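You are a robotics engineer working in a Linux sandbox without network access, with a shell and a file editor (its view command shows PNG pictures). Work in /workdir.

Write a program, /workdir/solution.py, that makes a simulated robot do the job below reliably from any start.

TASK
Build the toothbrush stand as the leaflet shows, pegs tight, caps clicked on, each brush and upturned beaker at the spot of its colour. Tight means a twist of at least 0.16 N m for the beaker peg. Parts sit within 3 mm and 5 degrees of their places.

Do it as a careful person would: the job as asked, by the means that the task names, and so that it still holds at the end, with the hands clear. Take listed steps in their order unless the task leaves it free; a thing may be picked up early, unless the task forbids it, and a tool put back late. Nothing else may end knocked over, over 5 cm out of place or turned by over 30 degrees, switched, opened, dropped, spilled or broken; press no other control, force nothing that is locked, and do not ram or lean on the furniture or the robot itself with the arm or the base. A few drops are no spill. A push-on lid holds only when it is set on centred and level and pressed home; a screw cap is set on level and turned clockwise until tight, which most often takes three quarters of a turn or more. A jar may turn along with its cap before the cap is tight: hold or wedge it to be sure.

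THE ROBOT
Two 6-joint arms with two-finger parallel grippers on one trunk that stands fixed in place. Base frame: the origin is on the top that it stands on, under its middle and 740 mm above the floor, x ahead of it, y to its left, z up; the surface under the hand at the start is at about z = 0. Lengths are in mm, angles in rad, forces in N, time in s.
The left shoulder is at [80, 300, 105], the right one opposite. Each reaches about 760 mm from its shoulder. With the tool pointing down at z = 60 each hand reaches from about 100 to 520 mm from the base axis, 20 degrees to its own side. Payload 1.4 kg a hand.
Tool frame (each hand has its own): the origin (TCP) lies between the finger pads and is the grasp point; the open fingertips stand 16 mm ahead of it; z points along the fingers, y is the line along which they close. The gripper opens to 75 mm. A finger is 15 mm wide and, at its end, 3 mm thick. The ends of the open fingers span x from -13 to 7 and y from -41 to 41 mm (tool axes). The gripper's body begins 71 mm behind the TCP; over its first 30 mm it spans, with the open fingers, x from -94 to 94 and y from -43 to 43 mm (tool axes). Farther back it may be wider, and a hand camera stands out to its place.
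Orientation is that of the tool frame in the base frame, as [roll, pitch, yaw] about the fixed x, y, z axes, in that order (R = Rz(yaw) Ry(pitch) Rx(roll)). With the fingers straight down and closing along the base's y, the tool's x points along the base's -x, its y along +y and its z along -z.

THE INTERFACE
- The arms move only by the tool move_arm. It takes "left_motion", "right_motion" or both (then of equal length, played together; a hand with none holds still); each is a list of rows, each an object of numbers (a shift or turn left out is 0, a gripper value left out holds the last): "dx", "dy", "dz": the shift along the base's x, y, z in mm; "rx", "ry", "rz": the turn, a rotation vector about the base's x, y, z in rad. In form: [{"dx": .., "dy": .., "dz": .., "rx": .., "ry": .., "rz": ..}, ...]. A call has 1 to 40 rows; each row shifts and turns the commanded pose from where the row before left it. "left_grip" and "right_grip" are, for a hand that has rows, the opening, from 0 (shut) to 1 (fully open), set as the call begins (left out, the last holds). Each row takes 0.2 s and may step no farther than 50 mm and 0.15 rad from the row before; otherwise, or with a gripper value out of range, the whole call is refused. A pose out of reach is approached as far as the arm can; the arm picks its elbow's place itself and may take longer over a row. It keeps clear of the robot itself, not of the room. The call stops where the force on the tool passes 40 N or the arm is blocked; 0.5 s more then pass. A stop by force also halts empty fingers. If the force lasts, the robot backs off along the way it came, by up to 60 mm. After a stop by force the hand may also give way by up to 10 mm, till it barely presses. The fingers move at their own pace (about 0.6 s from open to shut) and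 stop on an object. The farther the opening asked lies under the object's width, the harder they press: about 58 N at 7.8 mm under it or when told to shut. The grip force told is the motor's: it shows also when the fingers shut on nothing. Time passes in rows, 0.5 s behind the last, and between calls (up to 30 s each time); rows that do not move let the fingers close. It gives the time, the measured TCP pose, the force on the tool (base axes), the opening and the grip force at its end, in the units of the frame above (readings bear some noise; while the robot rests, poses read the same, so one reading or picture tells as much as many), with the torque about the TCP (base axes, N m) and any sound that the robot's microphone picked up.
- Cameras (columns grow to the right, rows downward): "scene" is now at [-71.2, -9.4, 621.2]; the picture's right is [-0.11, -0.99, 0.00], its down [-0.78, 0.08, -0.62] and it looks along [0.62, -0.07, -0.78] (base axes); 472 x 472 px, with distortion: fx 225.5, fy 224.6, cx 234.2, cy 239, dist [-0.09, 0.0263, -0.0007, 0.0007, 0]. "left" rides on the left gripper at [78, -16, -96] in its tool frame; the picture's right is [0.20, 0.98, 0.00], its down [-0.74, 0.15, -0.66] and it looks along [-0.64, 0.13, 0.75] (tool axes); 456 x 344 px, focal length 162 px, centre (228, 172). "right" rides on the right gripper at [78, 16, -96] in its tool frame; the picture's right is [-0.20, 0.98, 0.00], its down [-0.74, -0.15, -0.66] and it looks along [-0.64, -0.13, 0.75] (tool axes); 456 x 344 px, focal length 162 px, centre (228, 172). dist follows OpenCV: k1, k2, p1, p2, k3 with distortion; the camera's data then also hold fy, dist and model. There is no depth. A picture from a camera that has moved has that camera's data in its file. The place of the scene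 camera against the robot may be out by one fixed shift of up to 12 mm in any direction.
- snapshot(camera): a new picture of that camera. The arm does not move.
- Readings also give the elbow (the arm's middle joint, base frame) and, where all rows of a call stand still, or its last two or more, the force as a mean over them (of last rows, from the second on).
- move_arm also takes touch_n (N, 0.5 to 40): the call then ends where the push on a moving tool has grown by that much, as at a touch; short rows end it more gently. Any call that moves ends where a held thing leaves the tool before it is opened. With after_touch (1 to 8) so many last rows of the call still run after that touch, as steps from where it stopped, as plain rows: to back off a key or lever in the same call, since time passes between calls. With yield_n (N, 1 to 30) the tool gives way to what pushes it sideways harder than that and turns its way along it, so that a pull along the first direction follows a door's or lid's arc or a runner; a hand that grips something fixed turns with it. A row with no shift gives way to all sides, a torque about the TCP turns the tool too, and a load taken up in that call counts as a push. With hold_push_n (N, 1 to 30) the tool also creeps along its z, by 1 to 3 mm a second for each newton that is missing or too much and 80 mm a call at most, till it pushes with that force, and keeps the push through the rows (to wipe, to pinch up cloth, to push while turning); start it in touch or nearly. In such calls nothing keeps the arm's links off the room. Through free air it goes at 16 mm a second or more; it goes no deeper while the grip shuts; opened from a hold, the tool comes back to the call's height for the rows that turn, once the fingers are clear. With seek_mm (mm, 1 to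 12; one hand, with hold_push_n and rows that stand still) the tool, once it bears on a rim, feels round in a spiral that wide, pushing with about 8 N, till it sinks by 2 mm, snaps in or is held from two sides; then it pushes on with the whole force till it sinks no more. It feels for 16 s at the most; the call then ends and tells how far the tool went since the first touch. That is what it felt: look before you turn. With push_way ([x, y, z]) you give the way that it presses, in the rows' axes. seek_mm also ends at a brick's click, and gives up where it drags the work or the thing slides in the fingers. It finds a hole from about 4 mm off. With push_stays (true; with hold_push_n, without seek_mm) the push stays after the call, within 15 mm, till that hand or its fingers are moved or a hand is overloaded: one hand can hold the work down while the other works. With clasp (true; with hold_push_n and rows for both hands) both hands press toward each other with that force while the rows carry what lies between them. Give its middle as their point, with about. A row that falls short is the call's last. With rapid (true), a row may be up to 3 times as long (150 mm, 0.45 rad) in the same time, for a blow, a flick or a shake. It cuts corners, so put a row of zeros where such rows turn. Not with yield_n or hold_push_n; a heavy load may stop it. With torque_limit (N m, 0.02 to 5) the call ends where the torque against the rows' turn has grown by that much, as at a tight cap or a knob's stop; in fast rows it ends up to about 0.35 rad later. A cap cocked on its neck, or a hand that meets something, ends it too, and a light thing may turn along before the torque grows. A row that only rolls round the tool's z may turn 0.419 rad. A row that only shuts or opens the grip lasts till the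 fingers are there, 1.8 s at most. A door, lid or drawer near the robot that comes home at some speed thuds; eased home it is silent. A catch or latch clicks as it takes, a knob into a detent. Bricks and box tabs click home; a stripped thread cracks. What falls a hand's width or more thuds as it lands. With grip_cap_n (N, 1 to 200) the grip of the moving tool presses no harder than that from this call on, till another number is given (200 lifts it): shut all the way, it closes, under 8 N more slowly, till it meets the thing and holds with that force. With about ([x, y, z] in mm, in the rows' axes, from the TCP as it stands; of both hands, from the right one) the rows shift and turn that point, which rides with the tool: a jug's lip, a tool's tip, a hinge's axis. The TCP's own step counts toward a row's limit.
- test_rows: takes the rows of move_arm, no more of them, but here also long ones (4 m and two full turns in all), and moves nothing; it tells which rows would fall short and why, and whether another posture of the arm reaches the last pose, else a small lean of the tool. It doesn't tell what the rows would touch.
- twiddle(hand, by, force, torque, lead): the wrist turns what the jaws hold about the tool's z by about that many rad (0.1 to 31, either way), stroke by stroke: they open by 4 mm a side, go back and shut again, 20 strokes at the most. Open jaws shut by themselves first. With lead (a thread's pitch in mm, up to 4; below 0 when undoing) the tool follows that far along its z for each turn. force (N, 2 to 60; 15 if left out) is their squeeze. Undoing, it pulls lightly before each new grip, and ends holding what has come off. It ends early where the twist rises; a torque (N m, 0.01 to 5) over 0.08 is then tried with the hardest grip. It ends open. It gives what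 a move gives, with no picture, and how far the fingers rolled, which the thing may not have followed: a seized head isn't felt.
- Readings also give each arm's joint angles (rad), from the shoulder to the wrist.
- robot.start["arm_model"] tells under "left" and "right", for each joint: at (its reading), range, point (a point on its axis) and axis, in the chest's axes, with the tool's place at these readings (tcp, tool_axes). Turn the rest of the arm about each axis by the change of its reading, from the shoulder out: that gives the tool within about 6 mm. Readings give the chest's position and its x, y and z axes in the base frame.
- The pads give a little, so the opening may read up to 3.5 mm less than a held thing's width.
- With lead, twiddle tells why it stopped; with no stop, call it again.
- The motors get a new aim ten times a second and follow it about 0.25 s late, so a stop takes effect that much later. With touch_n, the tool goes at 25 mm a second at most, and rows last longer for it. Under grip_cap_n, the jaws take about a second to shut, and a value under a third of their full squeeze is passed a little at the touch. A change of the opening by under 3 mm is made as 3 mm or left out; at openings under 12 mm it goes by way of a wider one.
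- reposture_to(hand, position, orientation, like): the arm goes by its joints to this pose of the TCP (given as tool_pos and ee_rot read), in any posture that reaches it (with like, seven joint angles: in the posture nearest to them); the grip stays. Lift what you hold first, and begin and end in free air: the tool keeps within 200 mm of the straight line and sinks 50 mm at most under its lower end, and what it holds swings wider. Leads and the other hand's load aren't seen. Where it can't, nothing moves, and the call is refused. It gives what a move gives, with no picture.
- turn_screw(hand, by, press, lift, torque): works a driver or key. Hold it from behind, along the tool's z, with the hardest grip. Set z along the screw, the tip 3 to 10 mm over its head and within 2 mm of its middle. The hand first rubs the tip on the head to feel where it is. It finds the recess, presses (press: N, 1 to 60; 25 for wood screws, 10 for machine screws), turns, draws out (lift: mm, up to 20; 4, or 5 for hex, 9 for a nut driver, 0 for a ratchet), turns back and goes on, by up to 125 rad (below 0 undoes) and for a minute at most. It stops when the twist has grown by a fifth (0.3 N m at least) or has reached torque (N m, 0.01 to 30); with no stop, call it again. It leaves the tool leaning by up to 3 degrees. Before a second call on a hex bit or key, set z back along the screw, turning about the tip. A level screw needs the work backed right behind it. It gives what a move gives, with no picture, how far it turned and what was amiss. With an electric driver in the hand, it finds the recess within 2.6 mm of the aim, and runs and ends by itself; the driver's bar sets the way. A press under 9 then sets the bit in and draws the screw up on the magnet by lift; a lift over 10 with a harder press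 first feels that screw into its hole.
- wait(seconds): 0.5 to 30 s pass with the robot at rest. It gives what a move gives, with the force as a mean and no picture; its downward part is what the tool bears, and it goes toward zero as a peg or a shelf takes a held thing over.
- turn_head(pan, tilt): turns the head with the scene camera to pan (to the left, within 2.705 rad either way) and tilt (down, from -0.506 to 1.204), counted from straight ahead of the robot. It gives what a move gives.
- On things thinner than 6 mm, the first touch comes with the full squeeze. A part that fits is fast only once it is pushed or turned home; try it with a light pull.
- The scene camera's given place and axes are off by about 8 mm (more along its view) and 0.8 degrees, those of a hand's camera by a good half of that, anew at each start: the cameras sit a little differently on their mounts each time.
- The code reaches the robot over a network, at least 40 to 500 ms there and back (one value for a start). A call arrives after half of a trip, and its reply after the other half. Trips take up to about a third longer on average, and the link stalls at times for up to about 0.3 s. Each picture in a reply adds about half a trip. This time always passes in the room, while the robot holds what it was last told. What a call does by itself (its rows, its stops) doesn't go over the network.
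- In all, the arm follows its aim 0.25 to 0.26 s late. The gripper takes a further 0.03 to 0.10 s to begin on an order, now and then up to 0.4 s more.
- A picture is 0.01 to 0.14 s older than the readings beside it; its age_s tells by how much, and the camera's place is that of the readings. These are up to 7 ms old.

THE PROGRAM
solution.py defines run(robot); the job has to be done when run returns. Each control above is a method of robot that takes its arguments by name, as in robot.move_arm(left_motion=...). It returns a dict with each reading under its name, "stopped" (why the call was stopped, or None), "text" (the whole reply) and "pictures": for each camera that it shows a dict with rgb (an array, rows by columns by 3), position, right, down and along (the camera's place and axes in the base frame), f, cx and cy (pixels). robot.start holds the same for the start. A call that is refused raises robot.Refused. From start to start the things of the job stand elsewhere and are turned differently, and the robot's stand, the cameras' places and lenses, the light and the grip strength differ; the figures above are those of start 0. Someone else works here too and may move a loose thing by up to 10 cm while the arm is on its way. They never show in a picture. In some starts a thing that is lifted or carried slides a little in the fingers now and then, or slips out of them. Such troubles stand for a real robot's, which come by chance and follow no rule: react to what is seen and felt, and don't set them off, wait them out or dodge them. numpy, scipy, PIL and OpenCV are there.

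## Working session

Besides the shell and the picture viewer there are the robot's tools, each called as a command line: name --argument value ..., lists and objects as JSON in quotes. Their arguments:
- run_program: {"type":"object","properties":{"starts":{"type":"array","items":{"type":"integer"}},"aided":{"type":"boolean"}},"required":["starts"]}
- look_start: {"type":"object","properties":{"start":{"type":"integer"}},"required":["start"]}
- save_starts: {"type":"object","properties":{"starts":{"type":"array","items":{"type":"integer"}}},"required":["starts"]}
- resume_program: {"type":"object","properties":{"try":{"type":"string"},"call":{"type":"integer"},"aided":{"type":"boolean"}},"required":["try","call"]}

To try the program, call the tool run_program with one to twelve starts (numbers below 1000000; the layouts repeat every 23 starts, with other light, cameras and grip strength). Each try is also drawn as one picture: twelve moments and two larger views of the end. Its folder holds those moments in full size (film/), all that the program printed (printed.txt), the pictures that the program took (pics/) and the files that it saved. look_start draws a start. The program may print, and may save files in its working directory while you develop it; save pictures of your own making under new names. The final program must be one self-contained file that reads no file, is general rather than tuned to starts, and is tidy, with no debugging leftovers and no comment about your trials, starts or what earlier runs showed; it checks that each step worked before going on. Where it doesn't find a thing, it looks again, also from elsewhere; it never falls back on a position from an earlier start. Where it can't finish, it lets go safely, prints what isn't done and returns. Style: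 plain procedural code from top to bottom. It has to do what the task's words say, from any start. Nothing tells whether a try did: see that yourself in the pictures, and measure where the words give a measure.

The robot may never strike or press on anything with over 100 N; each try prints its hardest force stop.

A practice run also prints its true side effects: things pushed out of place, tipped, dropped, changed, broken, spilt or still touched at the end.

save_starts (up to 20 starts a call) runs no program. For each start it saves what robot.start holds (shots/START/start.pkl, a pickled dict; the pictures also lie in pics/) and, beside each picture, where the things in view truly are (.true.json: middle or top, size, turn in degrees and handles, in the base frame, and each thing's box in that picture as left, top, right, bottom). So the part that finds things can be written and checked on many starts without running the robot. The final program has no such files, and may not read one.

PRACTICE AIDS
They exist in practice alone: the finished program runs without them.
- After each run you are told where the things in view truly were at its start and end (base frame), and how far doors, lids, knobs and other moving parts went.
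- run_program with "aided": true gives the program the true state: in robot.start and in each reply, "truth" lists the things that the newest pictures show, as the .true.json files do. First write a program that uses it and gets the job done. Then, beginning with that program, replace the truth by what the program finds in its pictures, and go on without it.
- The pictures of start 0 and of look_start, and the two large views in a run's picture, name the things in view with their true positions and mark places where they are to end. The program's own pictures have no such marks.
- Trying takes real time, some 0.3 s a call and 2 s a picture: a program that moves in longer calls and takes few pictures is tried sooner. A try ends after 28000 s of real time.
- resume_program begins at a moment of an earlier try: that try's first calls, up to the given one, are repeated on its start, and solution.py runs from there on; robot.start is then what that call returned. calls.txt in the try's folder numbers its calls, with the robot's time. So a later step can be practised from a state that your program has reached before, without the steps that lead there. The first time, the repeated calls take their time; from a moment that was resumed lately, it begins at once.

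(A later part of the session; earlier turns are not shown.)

```bash
cd /workdir/src; python3 - <<'E'
s=open('c_arm.py').read()
s=s.replace("true_frames(arm, arm.joints + arm.play)[6]","true_frames(arm, arm.joints)[6]")
open('c_arm.py','w').write(s)
s=open('e_vision.py').read()
s=s.replace("arm.joints + arm.play for","arm.joints for")
open('e_vision.py','w').write(s)
s=open('d_filter.py').read()
a=s.index('world = Bag');b=s.index('def add_unknowns')
s=s[:a]+'''world = Bag(robot=None, arms=[], things=[], fixed=[], frames=[], scene=None, covariance=np.zeros((0, 0)),
            table_colours={}, table=np.zeros((0, 2)), floor=0.0, unseen=None)


'''+s[b:]
open('d_filter.py','w').write(s)
E
cat > g_plan.py <<'E'


# ---------------------------------------------------------------- keeping clear

LEVERS = np.array([400, 400, 350, 230, 170, 110])
SIGHT = 40.0
NOTHING = np.zeros((0, 3))


def other_arm(arm):
    return next(other for other in world.arms if other is not arm)


def distances(points, thing):
    """How far points are at least from a thing."""
    local = (points - thing.pose[:3, 3]) @ thing.pose[:3, :3]
    return np.min([(local @ solid.normals.T - solid.offsets).max(1) for solid in thing.solids if solid.role != "mark"], 0)


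def clearance(arm, joints, gap, load=NOTHING, ignoring=None):
    """The least distance of the arm and its load from everything else, up to SIGHT. Large parts count as padded."""
    joints = np.asarray(joints)
    centres, radii = robot_balls(arm, joints, np.r_[hand_balls(arm, gap), np.c_[load, np.full(len(load), 2)]])
    radii = radii + np.clip(radii - 8, 0, 5)
    points, sizes = centres.reshape(-1, 3), np.tile(radii, len(joints))
    beyond_wrist = np.tile(np.arange(len(radii)) >= len(LINK_BALLS), len(joints))
    room = np.minimum(points[:, 2] - sizes - world.floor * beyond_wrist, SIGHT)
    for thing in world.things + world.fixed:
        if thing.pose is None or thing.holder or thing is ignoring:
            continue
        corners = carry(thing.pose, np.concatenate([solid.corners for solid in thing.solids]))
        near = np.flatnonzero(points[:, 2] - sizes < corners[:, 2].max() + SIGHT)
        for axis in (X, Y):
            near = near[np.abs(points[near, axis] - (corners[:, axis].max() + corners[:, axis].min()) / 2)
                        < np.ptp(corners[:, axis]) / 2 + sizes[near] + SIGHT]
        if thing is arm.pedestal:
            near = near[beyond_wrist[near]]
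        room[near] = np.minimum(room[near], distances(points[near], thing) - sizes[near])
    other = other_arm(arm)
    far_centres, far_radii = robot_balls(other, other.rest, hand_balls(other, FULL_GAP))
    near = np.flatnonzero(((points > far_centres.min(0) - 150) & (points < far_centres.max(0) + 150)).all(1))
    if len(near):
        room[near] = np.minimum(room[near], (cdist(points[near], far_centres) - far_radii).min(1) - sizes[near] - 10)
    room, hand = room.reshape(len(joints), -1), slice(len(LINK_BALLS), None)
    for k in range(5):
        room[:, hand] = np.minimum(room[:, hand], norm(centres[:, hand] - centres[:, k:k + 1], axis=2) - radii[hand] - radii[k])
    return room.min(1)


def load_of(arm):
    return carry(arm.held.pose, arm.held.points) if arm.held else NOTHING


def travel(one, other):
    return norm((one - other) * LEVERS, axis=-1)


def route(arm, goal, gap, margin=20):
    """Joint waypoints from where the arm is to the goal, or None: the shortest clear way through random postures."""
    ends, load = np.array([arm.joints, goal]), load_of(arm)
    at_ends = clearance(arm, ends, gap, load)

    def clear(joints):
        needed = np.minimum(margin, (at_ends - 1.5 + 0.2 * np.maximum(travel(joints[:, None], ends) - 10, 0)).min(1))
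        return clearance(arm, joints, gap, load) >= needed

    for count, spread in ((0, 0), (150, 0.15), (300, 0.3), (400, 0.5), (500, 0.8)):
        nodes = ends[0] + np.clip(RANDOM.uniform(-0.3, 1.3, (count, 1)), 0, 1) * (ends[1] - ends[0])
        nodes = np.clip(nodes + spread * (RANDOM.normal(size=(count, 6)) * [0.7, 0.7, 0.7, 1, 1, 1.5] - [0, 0.5, 0.5, 0, 0, 0]),
                        LOWEST, HIGHEST)
        nodes = np.r_[ends, nodes[clear(nodes)]] if count else ends
        costs, checked = travel(nodes[:, None], nodes) + 40, set()
        for _ in range(120):
            before = dijkstra(costs, indices=1, return_predecessors=True)[1]
            if before[0] < 0:
                break
            way = [0]
            while way[-1] != 1:
                way.append(before[way[-1]])
            for a, b in zip(way, way[1:]):
                if (a, b) not in checked and not clear(np.linspace(nodes[a], nodes[b], 2 + int(costs[a, b] / 14))).all():
                    costs[a, b] = costs[b, a] = 0
                    break
                checked.add((a, b))
            else:
                return nodes[way]
    return None
E
cat > h_move.py <<'E'


# ---------------------------------------------------------------- moving

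class Setback(Exception):
    """A step did not go as it should."""


def pose_in(reply, side):
    return pose_of(Rotation.from_euler("xyz", reply[side + "_ee_rot"]).as_matrix(), np.array(reply[side + "_tool_pos"]))


def note_joints(arm, reading):
    """The motors' readings run ahead of the links by the backlash, on the side that they pull to."""
    joints = reading - BACKLASH * np.clip(2 * (arm.aim - reading) / FRICTION, -1, 1)
    let_wander(arm, norm(joints - arm.joints))
    arm.joints = joints


def note(arm, reply):
    arm.reply, arm.gap = reply, reply[arm.side + "_finger_gap"]
    tool = pose_in(reply, arm.side)
    if reply["stopped"]:
        arm.command = tool
    arm.aim = solve(arm.shoulder, arm.command)
    note_joints(arm, solve(arm.shoulder, tool))


def take_command(arm):
    """Makes the commanded pose a known one again, after a call that shifted it by itself."""
    arm.command = chain(arm.shoulder, np.clip(arm.joints + arm.lag.mean(0), LOWEST, HIGHEST))[6]
    note(arm, world.robot.reposture_to(hand=arm.side, position=arm.command[:3, 3].tolist(),
                                       orientation=Rotation.from_matrix(arm.command[:3, :3]).as_euler("xyz").tolist()))


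def send(arm, aims, gap=None, **options):
    """Commands joint angles, one row each unless it is too long. True if the call ran to its end."""
    rows = []
    for pose in chain(arm.shoulder, np.array(aims))[6]:
        last = rows[-1][1] if rows else arm.command
        step = np.r_[pose[:3, 3] - last[:3, 3], untwist(pose @ inv(last))[3:]]
        count = 1 + int(max(norm(step[:3]) / 49, norm(step[3:]) / 0.148))
        for k in range(1, count + 1):
            reached = pose_of(twist(step * k / count)[:3, :3] @ last[:3, :3], last[:3, 3] + step[:3] * k / count)
            rows.append((dict(zip(("dx", "dy", "dz", "rx", "ry", "rz"), (step / count).tolist())), reached))
    if gap is not None:
        options[arm.side + "_grip"] = float(np.clip(gap / FULL_GAP, 0, 1))
    for first in range(0, len(rows), 40):
        options[arm.side + "_motion"] = [row for row, _ in rows[first:first + 40]]
        arm.command = rows[first:first + 40][-1][1]
        reply = world.robot.move_arm(**options)
        note(arm, reply)
        if "out of reach" in reply["text"]:
            take_command(arm)
        if reply["stopped"] or "out of reach" in reply["text"]:
            return False
    return True


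def glide(arm, path, gap=None, free=True, **options):
    """Follows joint angles, each joint aimed ahead by what friction holds it back. In free air that lag is learnt."""
    start, aims, aim, anchor = arm.joints, [], arm.aim, arm.joints
    ways = np.zeros(6)
    for joints in path:
        moving = np.abs(joints - anchor) * LEVERS > 0.12
        ways = np.where(moving, np.sign(joints - anchor), ways)
        anchor = np.where(moving, joints, anchor)
        aim = np.where(moving, joints + np.where(ways > 0, arm.lag[1], arm.lag[0]), aim)
        aims.append(np.clip(aim, LOWEST - 0.04, HIGHEST + 0.04))
    done = send(arm, aims + aims[-1:] * 2, gap, **options)
    if done and free:
        lag = arm.aim - arm.joints
        slid = np.abs(arm.joints - start) > 0.001
        for side, way in enumerate((-1, 1)):
            learnt = np.where(slid, lag, way * np.maximum(way * lag, way * arm.lag[side]) + way * 0.05 * FRICTION)
            arm.lag[side] = np.where(ways == way, way * np.clip(way * learnt, 0, 3 * FRICTION), arm.lag[side])
    return done


def go(arm, goal, gap=None):
    """Takes the arm round all known things to a posture; the other arm makes way first."""
    park(other_arm(arm))
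    way = route(arm, goal, arm.gap if gap is None else max(gap, arm.gap))
    if way is None:
        raise Setback("no clear way for the %s arm" % arm.side)
    arm.parked = False
    if not glide(arm, np.concatenate([np.linspace(a, b, 3 + int(travel(a, b) / 45))[1:] for a, b in zip(way, way[1:])]), gap):
        raise Setback("the %s arm was stopped on its way" % arm.side)


def park(arm):
    if not arm.parked:
        go(arm, arm.rest)
        arm.parked = True


def line(arm, goal, pace=6.0):
    """Joint angles along the straight way from the tool's pose to another."""
    start = tool_now(arm)
    step = np.r_[goal[:3, 3] - start[:3, 3], untwist(goal @ inv(start))[3:]]
    count = 1 + int(max(norm(step[:3]), 150 * norm(step[3:])) / pace)
    steps = np.arange(1, count + 1)[:, None] / count * step
    path = joints_for(arm, pose_of(twist(steps)[:, :3, :3] @ start[:3, :3], start[:3, 3] + steps[:, :3]), 0.04)
    if np.isnan(path).any():
        raise Setback("out of the %s arm's reach" % arm.side)
    return path


def slide(arm, goal, pace=6.0, gap=None, **options):
    return glide(arm, line(arm, goal, pace), gap, **options)


def settle(arm, goal, points, within):
    """Corrects the tool's pose until the given points of it are near enough to where the goal has them."""
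    for _ in range(6):
        miss = norm(carry(tool_now(arm), points) - carry(goal, points), axis=1).max()
        print("    settle %.2f" % miss, ((joints_for(arm, goal, 0.04) - arm.joints) * 1e3).round(1))  # dev
        if miss < within:
            return True
        if not slide(arm, goal):
            return False
    return False
E
python3 - <<'E'
s=open('c_arm.py').read()
s=s.replace("def joints_for(arm, tool):","def joints_for(arm, tool, leeway=0.0):").replace("((joints > LOWEST) & (joints < HIGHEST)).all(-1, keepdims=True), joints, np.nan)","((joints > LOWEST - leeway) & (joints < HIGHEST + leeway)).all(-1, keepdims=True), joints, np.nan)")
s=s.replace("LOWEST = np.array([-2.5, -1.45, 0.35, -1.48, -1.35, -2.0])","LOWEST = np.array([-2.5, -1.45, 0.35, -1.46, -1.35, -1.97])").replace("HIGHEST = np.array([2.5, 1.95, 2.85, 1.49, 1.35, 2.0])","HIGHEST = np.array([2.5, 1.95, 2.85, 1.46, 1.35, 1.97])")
open('c_arm.py','w').write(s)
s=open('h_move.py').read()
s=s.replace("LOWEST - 0.04, HIGHEST + 0.04","LOWEST - 0.07, HIGHEST + 0.07")
open('h_move.py','w').write(s)
s=open('a_geometry.py').read()
s=s.replace("from scipy.spatial.transform","from scipy.spatial.distance import cdist\nfrom scipy.spatial.transform")
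open('a_geometry.py','w').write(s)
E
cat > i_survey.py <<'E'


# ---------------------------------------------------------------- looking round

def named(name):
    return [thing for thing in world.things if thing.name == name]


def middle_of(thing):
    return carry(thing.pose, thing.points.mean(0))


def find(thing, view):
    """Looks for a thing in a picture: in the holes of its fixture if it starts in one, else on the table."""
    if thing.name in FIXTURES and not thing.handled:
        name, holes, depth = FIXTURES[thing.name]
        fixture, foot = named(name)[0], named("foot")[0]
        if fixture.pose is None or foot.pose is None:
            return False
        taken = [other.pose[:2, 3] for other in named(thing.name) if other.pose is not None]
        poses = [pose_of(foot.pose[:3, :3], carry(fixture.pose, [x, 0, depth])) for x in holes]
        return try_guesses(thing, view, [pose for pose in poses if all(norm(pose[:2, 3] - at) > 15 for at in taken)], fixture)
    return try_guesses(thing, view, list(guesses(thing, view, unexplained(view, stage(view)), thing.kind.rests)))


def study(view, first=()):
    """Learns what a picture has to tell: tracks the known things and looks for the missing ones."""
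    eye, seen = eye_of(view)[0][:3, 3], {}
    known = [thing for thing in world.things if thing.pose is not None and not thing.holder and not any(thing is t for t in first)]
    for thing in list(first) + sorted(known, key=lambda thing: (thing.name != "foot", norm(middle_of(thing) - eye))):
        if not view.arm or thing.holder or norm(middle_of(thing) - eye) < 520 or any(thing is t for t in first):
            seen[id(thing)] = track(thing, view)
    missing = [thing for thing in world.things if thing.pose is None]
    for thing in missing:
        seen[id(thing)] = find(thing, view)
    if missing:
        pixels = pixels_of(view, carry(inv(eye_of(view)[0]), world.unseen))
        bare = cv2.erode(np.pad(likeness(view, "table")[2:-2, 2:-2], 2), np.ones((5, 5)))
        world.unseen = world.unseen[(lookup(bare, pixels[None])[0] < 0.4) | (norm(world.unseen - eye, axis=1) > 1000)] \
            if len(world.unseen) else world.unseen
    print("  look", view.arm.side if view.arm else "scene", " ".join("%s%s%s" % (t.name[:4], "" if seen[id(t)] else "!", "%d/%d" % (t.sighting.quality * 10, t.sighting.surprise) if t.sighting else "") for t in world.things if seen.get(id(t)) is not None and t.pose is not None))  # dev
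    return [seen[id(thing)] for thing in first]


def snap(camera):
    return view_of(camera, world.robot.snapshot(camera=camera)["pictures"][camera])


def lookouts(arm, targets, distance):
    """Clear postures from which the hand's camera sees one of the targets, ahead of the fingers."""
    count = 500
    targets = np.array(targets)[RANDOM.integers(len(targets), size=count)]
    outward = np.arctan2(*(targets - arm.shoulder[:3, 3]).T[1::-1]) + RANDOM.normal(0, 0.6, count)
    tools = shift(*targets.T) @ turn(Z, outward) @ turn(Y, PI - RANDOM.uniform(-0.1, 1.0, count)) \
        @ turn(Z, RANDOM.uniform(-1.4, 1.4, count)) @ shift(0, 0, 96 - distance * RANDOM.uniform(0.85, 1.25, count))
    joints = joints_for(arm, tools)
    joints = joints[~np.isnan(joints[:, 0])]
    return joints[clearance(arm, joints, FULL_GAP) > 30] if len(joints) else joints


def in_view(arm, joints, points):
    """Which points lie in the free part of the hand camera's picture, unless something hides them."""
    to_eye = inv(true_frames(arm, joints)[6] @ arm.mount.pose)
    x, y, z = carry(to_eye, points).T
    inside = (np.abs(x) < 1.25 * z) & (y > -z) & (y < -0.2 * z) & (z < 480)
    things = [(thing, to_eye @ thing.pose) for thing in world.things + world.fixed if thing.pose is not None and not thing.holder]
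    inside[inside] = first_hits(things, np.c_[x, y, z][inside])[0] > 1 - 25 / z[inside]
    return inside


def calibrate(arm, count):
    """Views the foot from postures as unlike as can be, which shows the arm's errors."""
    foot, done = named("foot")[0], []
    for _ in range(count):
        options = lookouts(arm, carry(foot.pose, [(x, 0, FOOT_TOP) for x in (-90, 0, 90)]), 290)
        if not len(options):
            return
        novelty = cdist(options * [2, 2, 2, 2, 2, 1], done).min(1) if done else -travel(options, arm.joints)
        for joints in options[np.argsort(-novelty)][:30]:
            if in_view(arm, joints, foot.points[foot.points[:, 2] > 10] @ foot.pose[:3, :3].T + foot.pose[:3, 3]).mean() > 0.55:
                go(arm, joints)
                study(snap(arm.side))
                done.append(joints * [2, 2, 2, 2, 2, 1])
                break


def table_points():
    grid = np.stack(np.meshgrid(np.arange(-300, 800, 30), np.arange(-800, 801, 30), 0), -1).reshape(-1, 3).astype(float)
    reach = np.min([norm(grid - arm.shoulder[:3, 3], axis=1) for arm in world.arms], 0)
    return np.array([point for point in grid[reach < 680] if over_table(point)])


def explore(wanted):
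    """Looks at the parts of the table not yet seen bare, until the wanted things are found."""
    for _ in range(14):
        if all(thing.pose is not None for thing in wanted):
            return
        known = [thing for thing in world.things + world.fixed if thing.pose is not None and not thing.holder]
        world.unseen = world.unseen[np.min([distances(world.unseen + [0, 0, 5], thing) for thing in known], 0) > 15]
        if len(world.unseen) < 5:
            world.unseen = table_points()
        worth = np.exp(-(norm(world.unseen - world.interest, axis=1) / 400) ** 2)
        options = [(worth @ in_view(arm, joints, world.unseen), arm, joints) for arm in world.arms
                   for joints in lookouts(arm, RANDOM.choice(world.unseen, 50, p=worth / worth.sum()), 330)[:40]]
        if options:
            _, arm, joints = max(options, key=lambda option: option[0])
            go(arm, joints)
            study(snap(arm.side))
            world.unseen = world.unseen[~in_view(arm, arm.joints, world.unseen)]
            study(snap("scene"))
    if any(thing.pose is None for thing in wanted):
        raise Setback("could not find: " + ", ".join(thing.name for thing in wanted if thing.pose is None))


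def rise(arm):
    """Lifts the hand straight up from where it starts, leaning it outward as far as the wrist needs."""
    tool, path = tool_now(arm), []
    outward = turn(Z, arm.joints[0])
    for height in np.arange(tool[2, 3] + 20, 235, 20):
        leans = shift(*tool[:2, 3], height) @ outward @ turn(Y, -np.arange(0, 0.9, 0.03)) @ outward.T @ pose_of(tool[:3, :3], [0, 0, 0])
        joints = joints_for(arm, leans, 0.03)
        path += list(joints[~np.isnan(joints[:, 0])][:1])
    if path:
        glide(arm, path, FULL_GAP)
    arm.rest = arm.joints


def choose_rest(arm):
    """A folded posture, swung out of the other arm's way if there is room."""
    swings = np.arange(-1.0, 1.3, 0.1)
    options = np.array([[-arm.sign * swing, -0.45, 1.5, 1.25, 0, 0] for swing in swings])
    arm.rest = options[np.argmax(clearance(arm, options, FULL_GAP) - 8 * np.abs(swings - 0.5))]


def survey():
    pictures, foot = world.robot.start["pictures"], named("foot")[0]
    for arm in world.arms:
        view = view_of(arm.side, pictures[arm.side])
        track(view.hands[arm.side], view, 3)
    view = view_of("scene", pictures["scene"])
    map_table(view)
    world.unseen = table_points()
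    study(view)
    for arm in world.arms:
        rise(arm)
    view = snap("scene")
    map_table(view)
    study(view)
    if foot.pose is None:
        raise Setback("could not find the foot")
    back = carry(inv(foot.pose), np.c_[world.table, 0 * world.table[:, 0]])[:, 1].max()
    print("back", back)  # dev
    world.fixed.append(Bag(name="wall", paint=None, holder=None, pose=foot.pose,
                           solids=[box(0, back + 50, 0, 900, 2000, 100), box(0, back - 55, 0, 220, 2000, 110)]))
    world.floor, world.interest = 130, foot.pose[:3, 3]
    for arm in world.arms:
        choose_rest(arm)
        go(arm, arm.rest)
        arm.parked = True
    study(snap("scene"))
    for arm in world.arms:
        calibrate(arm, 5)
        study(snap("scene"))
    explore(world.things)
    world.floor = 0
    anchor = foot.pose

    def measure():
        slopes = np.zeros((6, len(world.covariance)))
        slopes[:, foot.slot] = np.diag(10 / MODEL_ERROR)
        return untwist(inv(anchor) @ foot.pose) * 10 / MODEL_ERROR, slopes
    absorb(measure)
E
cat > y_setup.py <<'E'


def set_up(robot):
    start = robot.start
    world.robot = robot
    square = np.array([(-20, -20, 0), (20, -20, 0), (20, 20, 0), (-20, 20, 0)])
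    mast = [cone(0, 0, 0, 8, 116, 116), box(0, 0, 8, 50, 84, 84), loft(square, square + [-245, 0, 700])]
    world.fixed.append(Bag(name="mast", paint="dark", solids=mast, pose=shift(), holder=None))
    for side, sign in (("left", -1), ("right", 1)):
        tool, shoulder = pose_in(start, side), shift(60, -300 * sign, 105)
        mount, joints = inv(tool) @ given_pose(start["pictures"][side]), solve(shoulder, tool)
        offsets, sags = [0.01, 0.015, 0.025, 0.045, 0.02, 0.045], [0, 0.001, 0.002, 0.005, 0.01, 0]
        pedestal = Bag(name="pedestal", paint="dark", pose=shift(*shoulder[:2, 3]), holder=None,
                       solids=[box(0, 0, 0, 8, 84, 206), cone(0, 0, 8, 145, 96, 110)])
        world.fixed.append(pedestal)
        world.arms.append(Bag(
            side=side, sign=sign, shoulder=shoulder, pedestal=pedestal, given_mount=mount, command=tool,
            joints=joints, aim=joints, rest=joints, parked=True, lag=np.outer([-1, 1], FRICTION + BACKLASH),
            gap=start[side + "_finger_gap"], held=None, reply=start,
            errors=np.r_[np.zeros(6), 0, 0.001, 0.003, 0.005, 0.02, 0, np.zeros(6)],
            slot=add_unknowns(np.r_[offsets, sags, WANDER]),
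            base=add_frame(shoulder @ turn(Y, -0.013), [9, 4, 4, 0.008, 0.01, 0.005]),
            mount=add_frame(mount, [4.5, 4.5, 5, 0.008, 0.008, 0.008])))
    world.scene = add_frame(np.eye(4), [8, 8, 10, 0.013, 0.013, 0.013])
    for name, paint in INVENTORY:
        kind = KINDS[name]
        world.things.append(add_frame(None, [0] * 6, name=name, paint=paint, kind=kind, solids=kind.solids,
                                      points=kind.points, holder=None, handled=False, sighting=None))
E
rm z_setup.py
python3 - <<'E'
s=open('b_parts.py').read()
a=s.index('def surface_points');sp=s[a:];s=s[:a].rstrip()+'\nFIXTURES = {"post": ("holder", (-28, 28), 7.0), "brush": ("rack", (-60, -20, 20, 60), 4.0)}\n'
s=s.replace('''def kind(solids, symmetry, rests):
    return Bag(solids=solids, symmetry=symmetry, rests=rests)
''',sp+'''

def kind(solids, symmetry, rests, spacing=9.0):
    return Bag(solids=solids, symmetry=symmetry, rests=rests, points=surface_points(solids, spacing))
''').replace("def surface_points(solids, spacing=9.0)","def surface_points(solids, spacing)").replace('kind(LEAFLET, 1, [shift()])','kind(LEAFLET, 1, [shift()], 40)').replace('kind(FOOT, 1, [shift()])','kind(FOOT, 1, [shift()], 25)')
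open('b_parts.py','w').write(s)
s=open('f_find.py').read()
s=s[:s.index('def try_guesses')]+'''def try_guesses(thing, view, poses, fixture=None):
    """Puts a thing at the pose that the picture bears out best, if it bears out any."""
    scenery, to_eye, results = stage(view), inv(eye_of(view)[0]), []
    middle, size = thing.points.mean(0), np.ptp(thing.points, axis=0).max()
    for pose in poses:
        root = doubt_of(pose, 1, 0.5, 0.03, 0.1) if fixture else doubt_of(pose, 3 + size / 25, 1, 0.015, 0.1, middle)
        sighting = fit(view, scenery, thing, to_eye @ pose, root)
        if convincing(sighting) and sighting.share > 0.25:
            results.append((sighting.count * sighting.quality ** 3, inv(to_eye) @ sighting.best, pose, sighting))
    if not results:
        return False
    _, pose, guess, thing.sighting = max(results, key=lambda result: result[0])
    if fixture:
        believe(thing, guess, doubt_of(guess, 0.8, 0.3, 0.02, 0.15 if thing.name == "brush" else 0.02), fixture)
    else:
        level = shift(*carry(pose, middle)[:2]) @ turn(Z, untwist(pose @ inv(guess))[5]) @ shift(*-carry(guess, middle)[:2]) @ guess
        believe(thing, level, doubt_of(level, 30, 0.2, 0.002, 0.3 * (thing.kind.symmetry < 24 or level[2, 2] < 0.9), middle))
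    absorb_sighting(thing, view, thing.sighting)
    return True
'''
s=s.replace("def track(thing, view):","def track(thing, view, coarse=1):").replace('''    sighting = fit(view, scenery, thing, pose, root_of(slopes @ world.covariance @ slopes.T + np.diag(MODEL_ERROR ** 2) * 4))
    thing.sighting = sighting
''','''    root = root_of(slopes @ world.covariance @ slopes.T + np.diag(2 * coarse * MODEL_ERROR) ** 2)
    sighting = thing.sighting = fit(view, scenery, thing, pose, root, coarse)
''')
open('f_find.py','w').write(s)
s=open('e_vision.py').read()
s=s.replace("def fit(view, scenery, thing, pose, root):","def fit(view, scenery, thing, pose, root, coarse=1):").replace("inv(inv(information) + np.diag(MODEL_ERROR ** 2))","inv(inv(information) + np.diag(coarse * MODEL_ERROR) ** 2)")
open('e_vision.py','w').write(s)
s=open('d_filter.py').read()
a=s.index('def believe');b=s.index('def doubt_of')
s=s[:a]+'''def believe(frame, pose, root, support=None):
    """Starts a frame afresh at a pose, with the root of its covariance in its own axes, and maybe on a support."""
    frame.pose = pose
    world.covariance[frame.slot], world.covariance[:, frame.slot] = 0, 0
    if support:
        link = adjoint(inv(pose) @ support.pose)
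        world.covariance[frame.slot] = link @ world.covariance[support.slot]
        world.covariance[:, frame.slot] = world.covariance[:, support.slot] @ link.T
    loosen(frame, root)


'''+s[b:]
open('d_filter.py','w').write(s)
E
cat > /workdir/dev/t1.py <<'E'
from h import *
import io,contextlib
ims=[]
for s in (range(40) if sys.argv[1]=='all' else map(int,sys.argv[1].split(','))):
    m=load();st=pickle.load(open(f'shots/{s}/start.pkl','rb'));m.set_up(m.Bag(start=st));W=m.world;t0=time.time();o=''
    for a in W.arms:
        v=m.view_of(a.side,st['pictures'][a.side]);h=v.hands[a.side];r=m.track(h,v,3);o+=f' {r and 1}:{h.sighting.quality:.2f}'
    v=m.view_of('scene',st['pictures']['scene']);m.map_table(v);W.unseen=m.table_points()
    with contextlib.redirect_stdout(io.StringIO()): m.study(v)
    T=json.load(open(f'shots/{s}/pics/000_scene.true.json'))['things'];err=[]
    for t in W.things:
        nm=(t.paint.replace('dark','black')+' ' if t.name in('brush','beaker') else '')+{'brush':'toothbrush'}.get(t.name,t.name)
        c=[np.array(x['centre']) for x in T if x['name'].endswith(nm)]
        if t.pose is None: o+=' no-'+t.name+('*' if len(c)>sum(u.pose is not None for u in m.named(t.name) if u.paint==t.paint) else '');continue
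        p=m.carry(t.pose,(t.points.max(0)+t.points.min(0))/2);d=min([np.linalg.norm(p-x) for x in c],default=-1)
        if d>35 or(d<0 and t.name not in('foot','rack','holder','leaflet')): o+=f' BAD-{t.name}{p.round()}'
    print(s,round(time.time()-t0,1),o);ims.append(overlay(m,v,2,False))
if len(ims)<7: mont(ims,2,'v/a.png')
E
cd /workdir; OMP_NUM_THREADS=1 python3 dev/t1.py all
```

```text
0 2.4  1:0.91 1:0.88 no-leaflet no-brush* no-beaker* no-peg* no-cap*
1 2.3  1:0.93 1:0.86 no-leaflet no-brush* no-brush* no-beaker* no-peg*
2 2.1  1:0.91 1:0.93 no-leaflet no-brush* no-brush* no-cap*
3 2.2  1:0.92 1:0.90 no-leaflet no-brush* no-brush* no-beaker* no-peg* no-cap*
4 2.2  1:0.87 1:0.88 no-leaflet no-brush* no-brush* no-peg* no-cap* no-cap*
5 2.2  1:0.92 1:0.90 no-leaflet no-brush* no-brush* no-brush* no-cap*
6 1.9  1:0.86 1:0.94 no-leaflet* no-brush* no-brush* no-beaker* no-peg* no-cap* no-cap*
7 2.0  1:0.90 1:0.91 no-leaflet* no-brush* no-brush* no-beaker* no-peg no-cap* no-cap*
8 2.0  1:0.91 1:0.91 no-leaflet no-brush* no-brush* no-brush* no-brush* no-dish* no-cap* no-cap*
9 2.3  1:0.92 1:0.91 no-leaflet* no-post* no-brush* no-brush* no-peg* BAD-peg[946. 283.  16.] no-cap* no-cap*
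10 2.2  1:0.92 1:0.93 no-foot no-leaflet no-rack no-post* no-post* no-brush* no-brush* no-brush* no-brush* BAD-bridge[ 374. -183.    6.] no-dish* no-beaker* no-beaker* BAD-peg[300. 226.  16.] BAD-peg[322. 338.  16.] no-cap* no-cap*
11 1.5  1:0.89 1:0.93 no-foot no-leaflet no-post* no-post* no-brush* no-brush* no-brush* no-brush* no-peg* no-cap* no-cap*
12 2.0  1:0.89 1:0.92 no-leaflet no-brush* no-brush* no-cap* no-cap*
13 2.0  1:0.90 False:0.50 no-leaflet* no-rack no-brush* no-brush* no-brush* no-brush* no-cap*
14 2.3  1:0.89 1:0.89 no-leaflet no-brush* no-brush* no-brush* no-beaker* no-cap* no-cap*
15 2.7  1:0.86 1:0.89 no-leaflet no-post* no-brush* no-brush* no-peg* BAD-peg[940. 292.  16.] no-cap* no-cap*
16 2.3  1:0.93 1:0.93 no-leaflet* no-brush* no-brush* no-cap*
17 2.4  1:0.93 1:0.93 no-leaflet no-peg*
18 2.2  1:0.92 False:0.59 no-leaflet* no-brush* no-brush* no-beaker*
19 1.9  1:0.91 1:0.90 no-brush* no-brush* no-brush* no-beaker* no-beaker* no-peg no-cap* no-cap*
20 2.5  1:0.92 1:0.91 no-leaflet* no-brush* no-brush* no-brush* no-beaker*
21 2.1  1:0.92 1:0.92 no-leaflet no-brush* no-brush* no-beaker* no-cap* no-cap*
22 2.4  1:0.94 1:0.90 no-leaflet* no-post* no-post* no-brush* no-brush* no-brush* no-cap* no-cap*
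23 1.7  1:0.91 1:0.91 no-leaflet no-brush* no-brush* no-peg* no-cap* no-cap*
24 2.3  1:0.94 1:0.91 no-leaflet no-brush* no-brush* no-beaker* no-peg* no-cap* no-cap*
25 2.3  1:0.92 1:0.92 no-leaflet no-brush* no-brush* no-cap*
26 1.8  1:0.90 1:0.92 no-leaflet no-brush* no-beaker* no-peg*
27 1.7  1:0.90 1:0.93 no-leaflet no-brush* no-peg* no-cap* no-cap*
28 1.8  1:0.91 1:0.87 no-leaflet no-cap* no-cap*
29 1.9  1:0.94 1:0.90 no-leaflet* no-brush* no-brush* no-brush* no-brush* no-beaker* no-peg* no-cap* no-cap*
30 1.9  1:0.92 1:0.95 no-leaflet* no-brush* no-brush* no-brush* no-beaker* no-peg no-cap* no-cap*
31 2.1  1:0.92 1:0.90 no-leaflet no-brush*
32 2.4  1:0.86 1:0.92 no-leaflet* no-holder no-post* no-post* no-brush* no-peg* no-cap* no-cap*
33 1.9  1:0.93 1:0.93 no-brush* no-brush* BAD-dish[-114.  395.    9.] no-beaker* no-cap* no-cap*
34 1.7  1:0.92 1:0.92 no-leaflet* no-brush* no-brush* no-brush* no-peg* no-cap* no-cap*
35 2.0  1:0.92 1:0.93 no-leaflet no-brush* no-brush* no-brush* no-cap* no-cap*
36 1.9  1:0.92 False:0.58 no-leaflet* no-rack no-brush* no-brush* no-brush* no-brush*
37 2.0  1:0.90 1:0.93 no-leaflet no-brush* no-brush* no-brush* no-beaker*
38 1.8  1:0.91 1:0.80 no-leaflet no-holder no-post* no-post* no-brush* no-peg* no-peg* no-cap* no-cap*
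39 1.4  1:0.93 1:0.94 no-foot no-leaflet* no-post* no-post* no-brush* no-brush* no-brush* no-brush* no-cap* no-cap*
```

```bash
cd /workdir; ls -la . src dev; wc -l src/*.py; cat src/a_geometry.py src/b_parts.py
```

```text
.:
total 48
drwxr-xr-x  9 agent agent 4096 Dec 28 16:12 .
drwxr-xr-x 22 root  root  4096 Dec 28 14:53 ..
drwxr-xr-x  2 agent agent 4096 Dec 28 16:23 dev
drwxr-xr-x  2 agent agent 4096 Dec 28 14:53 pics
drwxr-xr-x 10 agent agent 4096 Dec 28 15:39 runs
drwxr-xr-x 42 agent agent 4096 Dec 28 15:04 shots
-rw-r--r--  1 agent agent 5203 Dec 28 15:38 solution.py
drwxr-xr-x  2 agent agent 4096 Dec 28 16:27 src
drwxr-xr-x  3 agent agent 4096 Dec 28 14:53 start0
drwxr-xr-x  2 agent agent 4096 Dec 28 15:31 v

dev:
total 5616
drwxr-xr-x 2 agent agent    4096 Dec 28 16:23 .
drwxr-xr-x 9 agent agent    4096 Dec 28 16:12 ..
-rw-r--r-- 1 agent agent    1429 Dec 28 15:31 an1.py
-rw-r--r-- 1 agent agent    1092 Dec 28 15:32 an2.py
-rw-r--r-- 1 agent agent    3780 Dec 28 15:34 an3.py
-rw-r--r-- 1 agent agent    3799 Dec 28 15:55 an3g.py
-rw-r--r-- 1 agent agent    2032 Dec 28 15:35 an4.py
-rw-r--r-- 1 agent agent    3425 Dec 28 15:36 an5.py
-rw-r--r-- 1 agent agent     910 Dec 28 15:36 an6.py
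-rw-r--r-- 1 agent agent    2650 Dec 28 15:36 an7.py
-rw-r--r-- 1 agent agent     989 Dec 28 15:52 an8.py
-rw-r--r-- 1 agent agent    1036 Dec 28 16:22 dims.json
-rw-r--r-- 1 agent agent    6991 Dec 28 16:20 dims.py
-rw-r--r-- 1 agent agent    1760 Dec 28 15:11 e1.py
-rw-r--r-- 1 agent agent    2060 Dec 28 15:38 e2.py
-rw-r--r-- 1 agent agent    1455 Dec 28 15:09 fitkin.py
-rw-r--r-- 1 agent agent 5640633 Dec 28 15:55 foot_views.pkl
-rw-r--r-- 1 agent agent    1220 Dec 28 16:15 h.py
-rw-r--r-- 1 agent agent    3143 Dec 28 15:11 lib0.py
-rw-r--r-- 1 agent agent     685 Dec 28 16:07 mont.py
-rw-r--r-- 1 agent agent    1324 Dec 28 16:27 t1.py
-rw-r--r-- 1 agent agent    2223 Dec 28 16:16 t2.py
-rw-r--r-- 1 agent agent    1256 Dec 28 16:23 t3.py
-rw-r--r-- 1 agent agent    1043 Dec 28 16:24 t4.py
-rw-r--r-- 1 agent agent     469 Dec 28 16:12 t_colors.py
-rw-r--r-- 1 agent agent    3861 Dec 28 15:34 vis0.py

src:
total 88
drwxr-xr-x 2 agent agent  4096 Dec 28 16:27 .
drwxr-xr-x 9 agent agent  4096 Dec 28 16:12 ..
-rw-r--r-- 1 agent agent  4089 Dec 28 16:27 a_geometry.py
-rw-r--r-- 1 agent agent  4255 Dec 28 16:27 b_parts.py
-rw-r--r-- 1 agent agent  5123 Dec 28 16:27 c_arm.py
-rw-r--r-- 1 agent agent  4465 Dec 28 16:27 d_filter.py
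-rw-r--r-- 1 agent agent 12245 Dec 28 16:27 e_vision.py
-rw-r--r-- 1 agent agent  5591 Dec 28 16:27 f_find.py
-rw-r--r-- 1 agent agent  4167 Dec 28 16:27 g_plan.py
-rw-r--r-- 1 agent agent  5350 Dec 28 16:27 h_move.py
-rw-r--r-- 1 agent agent  8440 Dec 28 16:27 i_survey.py
-rw-r--r-- 1 agent agent  1855 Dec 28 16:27 y_setup.py
  109 src/a_geometry.py
   85 src/b_parts.py
  103 src/c_arm.py
  109 src/d_filter.py
  223 src/e_vision.py
  106 src/f_find.py
   87 src/g_plan.py
  122 src/h_move.py
  172 src/i_survey.py
   28 src/y_setup.py
 1144 total
"""Builds the toothbrush stand with two arms.

Every thing is a few convex solids whose outlines are fitted to the pictures. One Kalman
filter holds the places of the things together with the errors of arms and cameras.
Lengths are in mm, angles in rad, and a pose is a 4 x 4 matrix.
"""
from types import SimpleNamespace as Bag

import cv2
import numpy as np
from numpy.linalg import inv, norm
from scipy.sparse.csgraph import dijkstra
from scipy.spatial.distance import cdist
from scipy.spatial.transform import Rotation

PI = np.pi
X, Y, Z = 0, 1, 2
RANDOM = np.random.default_rng(0)
cv2.setNumThreads(1)


# ---------------------------------------------------------------- geometry

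def pose_of(rotation, position):
    pose = np.zeros(np.broadcast_shapes(np.shape(rotation)[:-2], np.shape(position)[:-1]) + (4, 4))
    pose[..., :3, :3], pose[..., :3, 3], pose[..., 3, 3] = rotation, position, 1
    return pose


def shift(x=0.0, y=0.0, z=0.0):
    return pose_of(np.eye(3), np.stack(np.broadcast_arrays(x, y, z), -1))


def turn(axis, angle):
    i, j = (axis + 1) % 3, (axis + 2) % 3
    pose = np.zeros(np.shape(angle) + (4, 4))
    pose[..., i, i] = pose[..., j, j] = np.cos(angle)
    pose[..., j, i] = np.sin(angle)
    pose[..., i, j] = -pose[..., j, i]
    pose[..., axis, axis] = pose[..., 3, 3] = 1
    return pose


def twist(step):
    """The pose for a shift followed by a rotation vector."""
    step = np.asarray(step, float)
    return pose_of(Rotation.from_rotvec(step[..., 3:]).as_matrix(), step[..., :3])


def untwist(pose):
    return np.concatenate([pose[..., :3, 3], Rotation.from_matrix(pose[..., :3, :3]).as_rotvec()], -1)


def adjoint(pose):
    """Takes a small twist from the pose's own axes to those of its parent."""
    (x, y, z), rotation = pose[:3, 3], pose[:3, :3]
    out = np.zeros((6, 6))
    out[:3, :3] = out[3:, 3:] = rotation
    out[:3, 3:] = np.array([[0, -z, y], [z, 0, -x], [-y, x, 0]]) @ rotation
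    return out


def carry(pose, points):
    return np.asarray(points) @ np.swapaxes(pose[..., :3, :3], -1, -2) + (
        pose[..., None, :3, 3] if pose.ndim > 2 else pose[:3, 3])


def unit(vectors):
    return vectors / (norm(vectors, axis=-1, keepdims=True) + 1e-12)


def loft(low, high, role="body"):
    """The convex solid between two polygons.

    A "body" has its thing's paint, and so has a "smooth" one, which shows no creases. A "mark" is a hole or a
    spot on a face. A "blind" solid is only in the way.
    """
    low, high = np.array(low, float), np.array(high, float)
    n = len(low)
    i, j = np.arange(n), (np.arange(n) + 1) % n
    corners = np.r_[low, high]
    centre = corners.mean(0)
    middles = np.r_[(low + low[j] + high + high[j]) / 4, [low.mean(0), high.mean(0)]]
    ends = [np.cross(end[1] - end[0], end[2] - end[1]) for end in (low, high)]
    normals = unit(np.r_[np.cross(low[j] - low + high[j] - high, high - low + high[j] - low[j]), ends])
    normals *= np.sign(((middles - centre) * normals).sum(1))[:, None]
    edges = np.r_[np.c_[i, j, i, 0 * i + n], np.c_[i + n, j + n, i, 0 * i + n + 1], np.c_[j, j + n, i, j]]
    return Bag(corners=corners, centre=centre, radius=norm(corners - centre, axis=1).max(), middles=middles,
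               normals=normals, offsets=(normals * middles).sum(1), edges=edges, role=role,
               sharp=(normals[edges[:, 2]] * normals[edges[:, 3]]).sum(1) < 0.7)


def box(x, y, low, high, length, width, role="body"):
    ring = np.array([(-1, -1), (1, -1), (1, 1), (-1, 1)]) * [length / 2, width / 2] + [x, y]
    return loft(np.c_[ring, [low] * 4], np.c_[ring, [high] * 4], role)


def cone(x, y, low, high, lower_width, upper_width, role="body"):
    angles = np.arange(24) * PI / 12
    ring = np.c_[np.cos(angles), np.sin(angles)] * 0.503
    return loft(np.c_[ring * lower_width + [x, y], [low] * 24], np.c_[ring * upper_width + [x, y], [high] * 24], role)


def disc(x, y, z, width):
    return cone(x, y, z - 0.02, z + 0.02, width, width, "mark")


def patch(x, y, z, length, width):
    return box(x, y, z - 0.02, z + 0.02, length, width, "mark")


# ---------------------------------------------------------------- the parts

# Ranges of red-over-blue, greenness and lightness, as logarithms taken against the table.
PAINTS = {
    "table": [(-0.06, 0.05), (-0.02, 0.02), (-0.8, 0.6)],
    "cream": [(0.37, 0.55), (0.0, 0.06), (-0.8, 0.9)],
    "white": [(0.24, 0.35), (-0.01, 0.03), (-0.3, 0.9)],
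    "dark": [(0.08, 0.35), (-0.06, 0.06), (-4.0, -0.6)],
    "wood": [(0.68, 1.05), (0.02, 0.15), (-1.1, 0.5)],
    "green": [(0.05, 0.3), (0.27, 0.5), (-1.2, 0.5)],
    "orange": [(1.08, 2.0), (0.0, 0.18), (-1.2, 0.7)],
    "yellow": [(1.0, 2.5), (0.27, 0.85), (-1.2, 0.7)],
    "pink": [(0.35, 0.7), (-0.45, -0.22), (-0.6, 0.7)],
    "red": [(0.95, 2.0), (-0.7, -0.28), (-1.4, 0.3)],
}
MODEL_ERROR = np.array([0.15, 0.15, 0.15, 0.0015, 0.0015, 0.0015])
FOOT_TOP, SOCKET_X, STUD_X, BRUSH_X = 20.5, 86.0, 145.3, (-54, -18, 18, 54)

FOOT = [box(0, 0, 0.5, FOOT_TOP, 359.7, 89.6), patch(0, 0, FOOT_TOP, 141.4, 33.25)] \
    + [disc(x, -31.8, FOOT_TOP, 13.6) for x in BRUSH_X] \
    + [solid for side in (-1, 1) for solid in (
        patch(side * SOCKET_X, 0, FOOT_TOP, 12.7, 12.7), disc(side * STUD_X, -36.3, FOOT_TOP, 12.8),
        cone(side * STUD_X, 0, FOOT_TOP, 31, 6, 6, "blind"))]
LEAFLET = [loft(*[[(x, -96, 0), (x, 22, 265), (x, 96, 0)] for x in (-210, 210)])]
HOLDER = [box(0, 0, 0.5, 20, 109.7, 39.9)]
RACK = [box(0, 0, 0.5, 50, 168.2, 39.7)]
DISH = [box(0, 0, 0.5, 18.2, 140, 32)] + [disc(x, 0, 18.2, 15.3) for x in BRUSH_X]
POST = [box(0, 0, 0, 13, 12, 12), cone(0, 0, 13, 93.3, 18.7, 18.7), cone(0, 0, 93.3, 114.3, 8.85, 8.85)]
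BRIDGE = [box(0, 0, 0.5, 12, 203.7, 33.65)] + [disc(x, 0, 12, 16.55) for x in BRUSH_X] \
    + [disc(x, 0, 12, 9.3) for x in (-SOCKET_X, SOCKET_X)]
CAP = [cone(0, 0, 0.5, 16.5, 20.6, 20.9)]
PEG = [cone(0, 0, 0, 12.2, 27.85, 27.85), cone(0, 0, 12.2, 82.5, 11.6, 11.6), cone(0, 0, 82.5, 94.9, 34.8, 34.8)]
BEAKER = [cone(0, 0, 0.3, 86.2, 55.5, 45.8)]
BRUSH = [cone(0, 0, 0, 119, 11.2, 11.2, "smooth"), cone(0, 0, 119, 154.5, 11.2, 4, "smooth"),
         box(0, 0, 154.5, 185, 11.5, 3, "smooth"), box(0, -7, 157, 183, 11, 10, "blind"),
         box(0, -6.3, 96.5, 118.5, 6, 0.04, "mark")]


def lying(lower_radius, upper_radius, span, start=0.0):
    """A round thing on its side, resting on two rims that are span apart; the lower one is at height start on it."""
    return shift(z=lower_radius * np.cos(np.arctan2(upper_radius - lower_radius, span))) \
        @ turn(Y, PI / 2 - np.arctan2(upper_radius - lower_radius, span)) @ shift(z=-start)


def upside_down(height):
    return shift(z=height) @ turn(X, PI)


def surface_points(solids, spacing):
    """Points along all edges of the solids, thinned out to about the given spacing."""
    points = []
    for solid in solids:
        for start, end in solid.corners[solid.edges[:, :2]] if solid.role != "mark" else []:
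            points += list(np.linspace(start, end, 2 + int(norm(end - start) / spacing)))
    kept = [points[0]]
    for point in points:
        if norm(kept - point, axis=1).min() > 0.6 * spacing:
            kept.append(point)
    return np.array(kept)


def kind(solids, symmetry, rests, spacing=9.0):
    return Bag(solids=solids, symmetry=symmetry, rests=rests, points=surface_points(solids, spacing))


KINDS = {
    "foot": kind(FOOT, 1, [shift()], 25),
    "leaflet": kind(LEAFLET, 1, [shift()], 40),
    "rack": kind(RACK, 2, [shift()]),
    "holder": kind(HOLDER, 2, [shift()]),
    "dish": kind(DISH, 2, [shift()]),
    "post": kind(POST, 4, [lying(9.5, 9.5, 80)]),
    "bridge": kind(BRIDGE, 2, [shift()]),
    "cap": kind(CAP, 24, [shift()]),
    "peg": kind(PEG, 24, [lying(14, 18, 82.5)]),
    "beaker": kind(BEAKER, 24, [shift()]),
    "brush": kind(BRUSH, 1, [lying(6, 6, 100)]),
}
INVENTORY = [("foot", "cream"), ("leaflet", "white"), ("rack", "wood"), ("holder", "wood"), ("post", "wood"),
             ("post", "wood"), ("brush", "red"), ("brush", "yellow"), ("brush", "pink"), ("brush", "dark"),
             ("bridge", "wood"), ("dish", "white"), ("beaker", "green"), ("beaker", "orange"), ("peg", "white"),
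             ("peg", "white"), ("cap", "dark"), ("cap", "dark")]
FIXTURES = {"post": ("holder", (-28, 28), 7.0), "brush": ("rack", (-60, -20, 20, 60), 4.0)}
```

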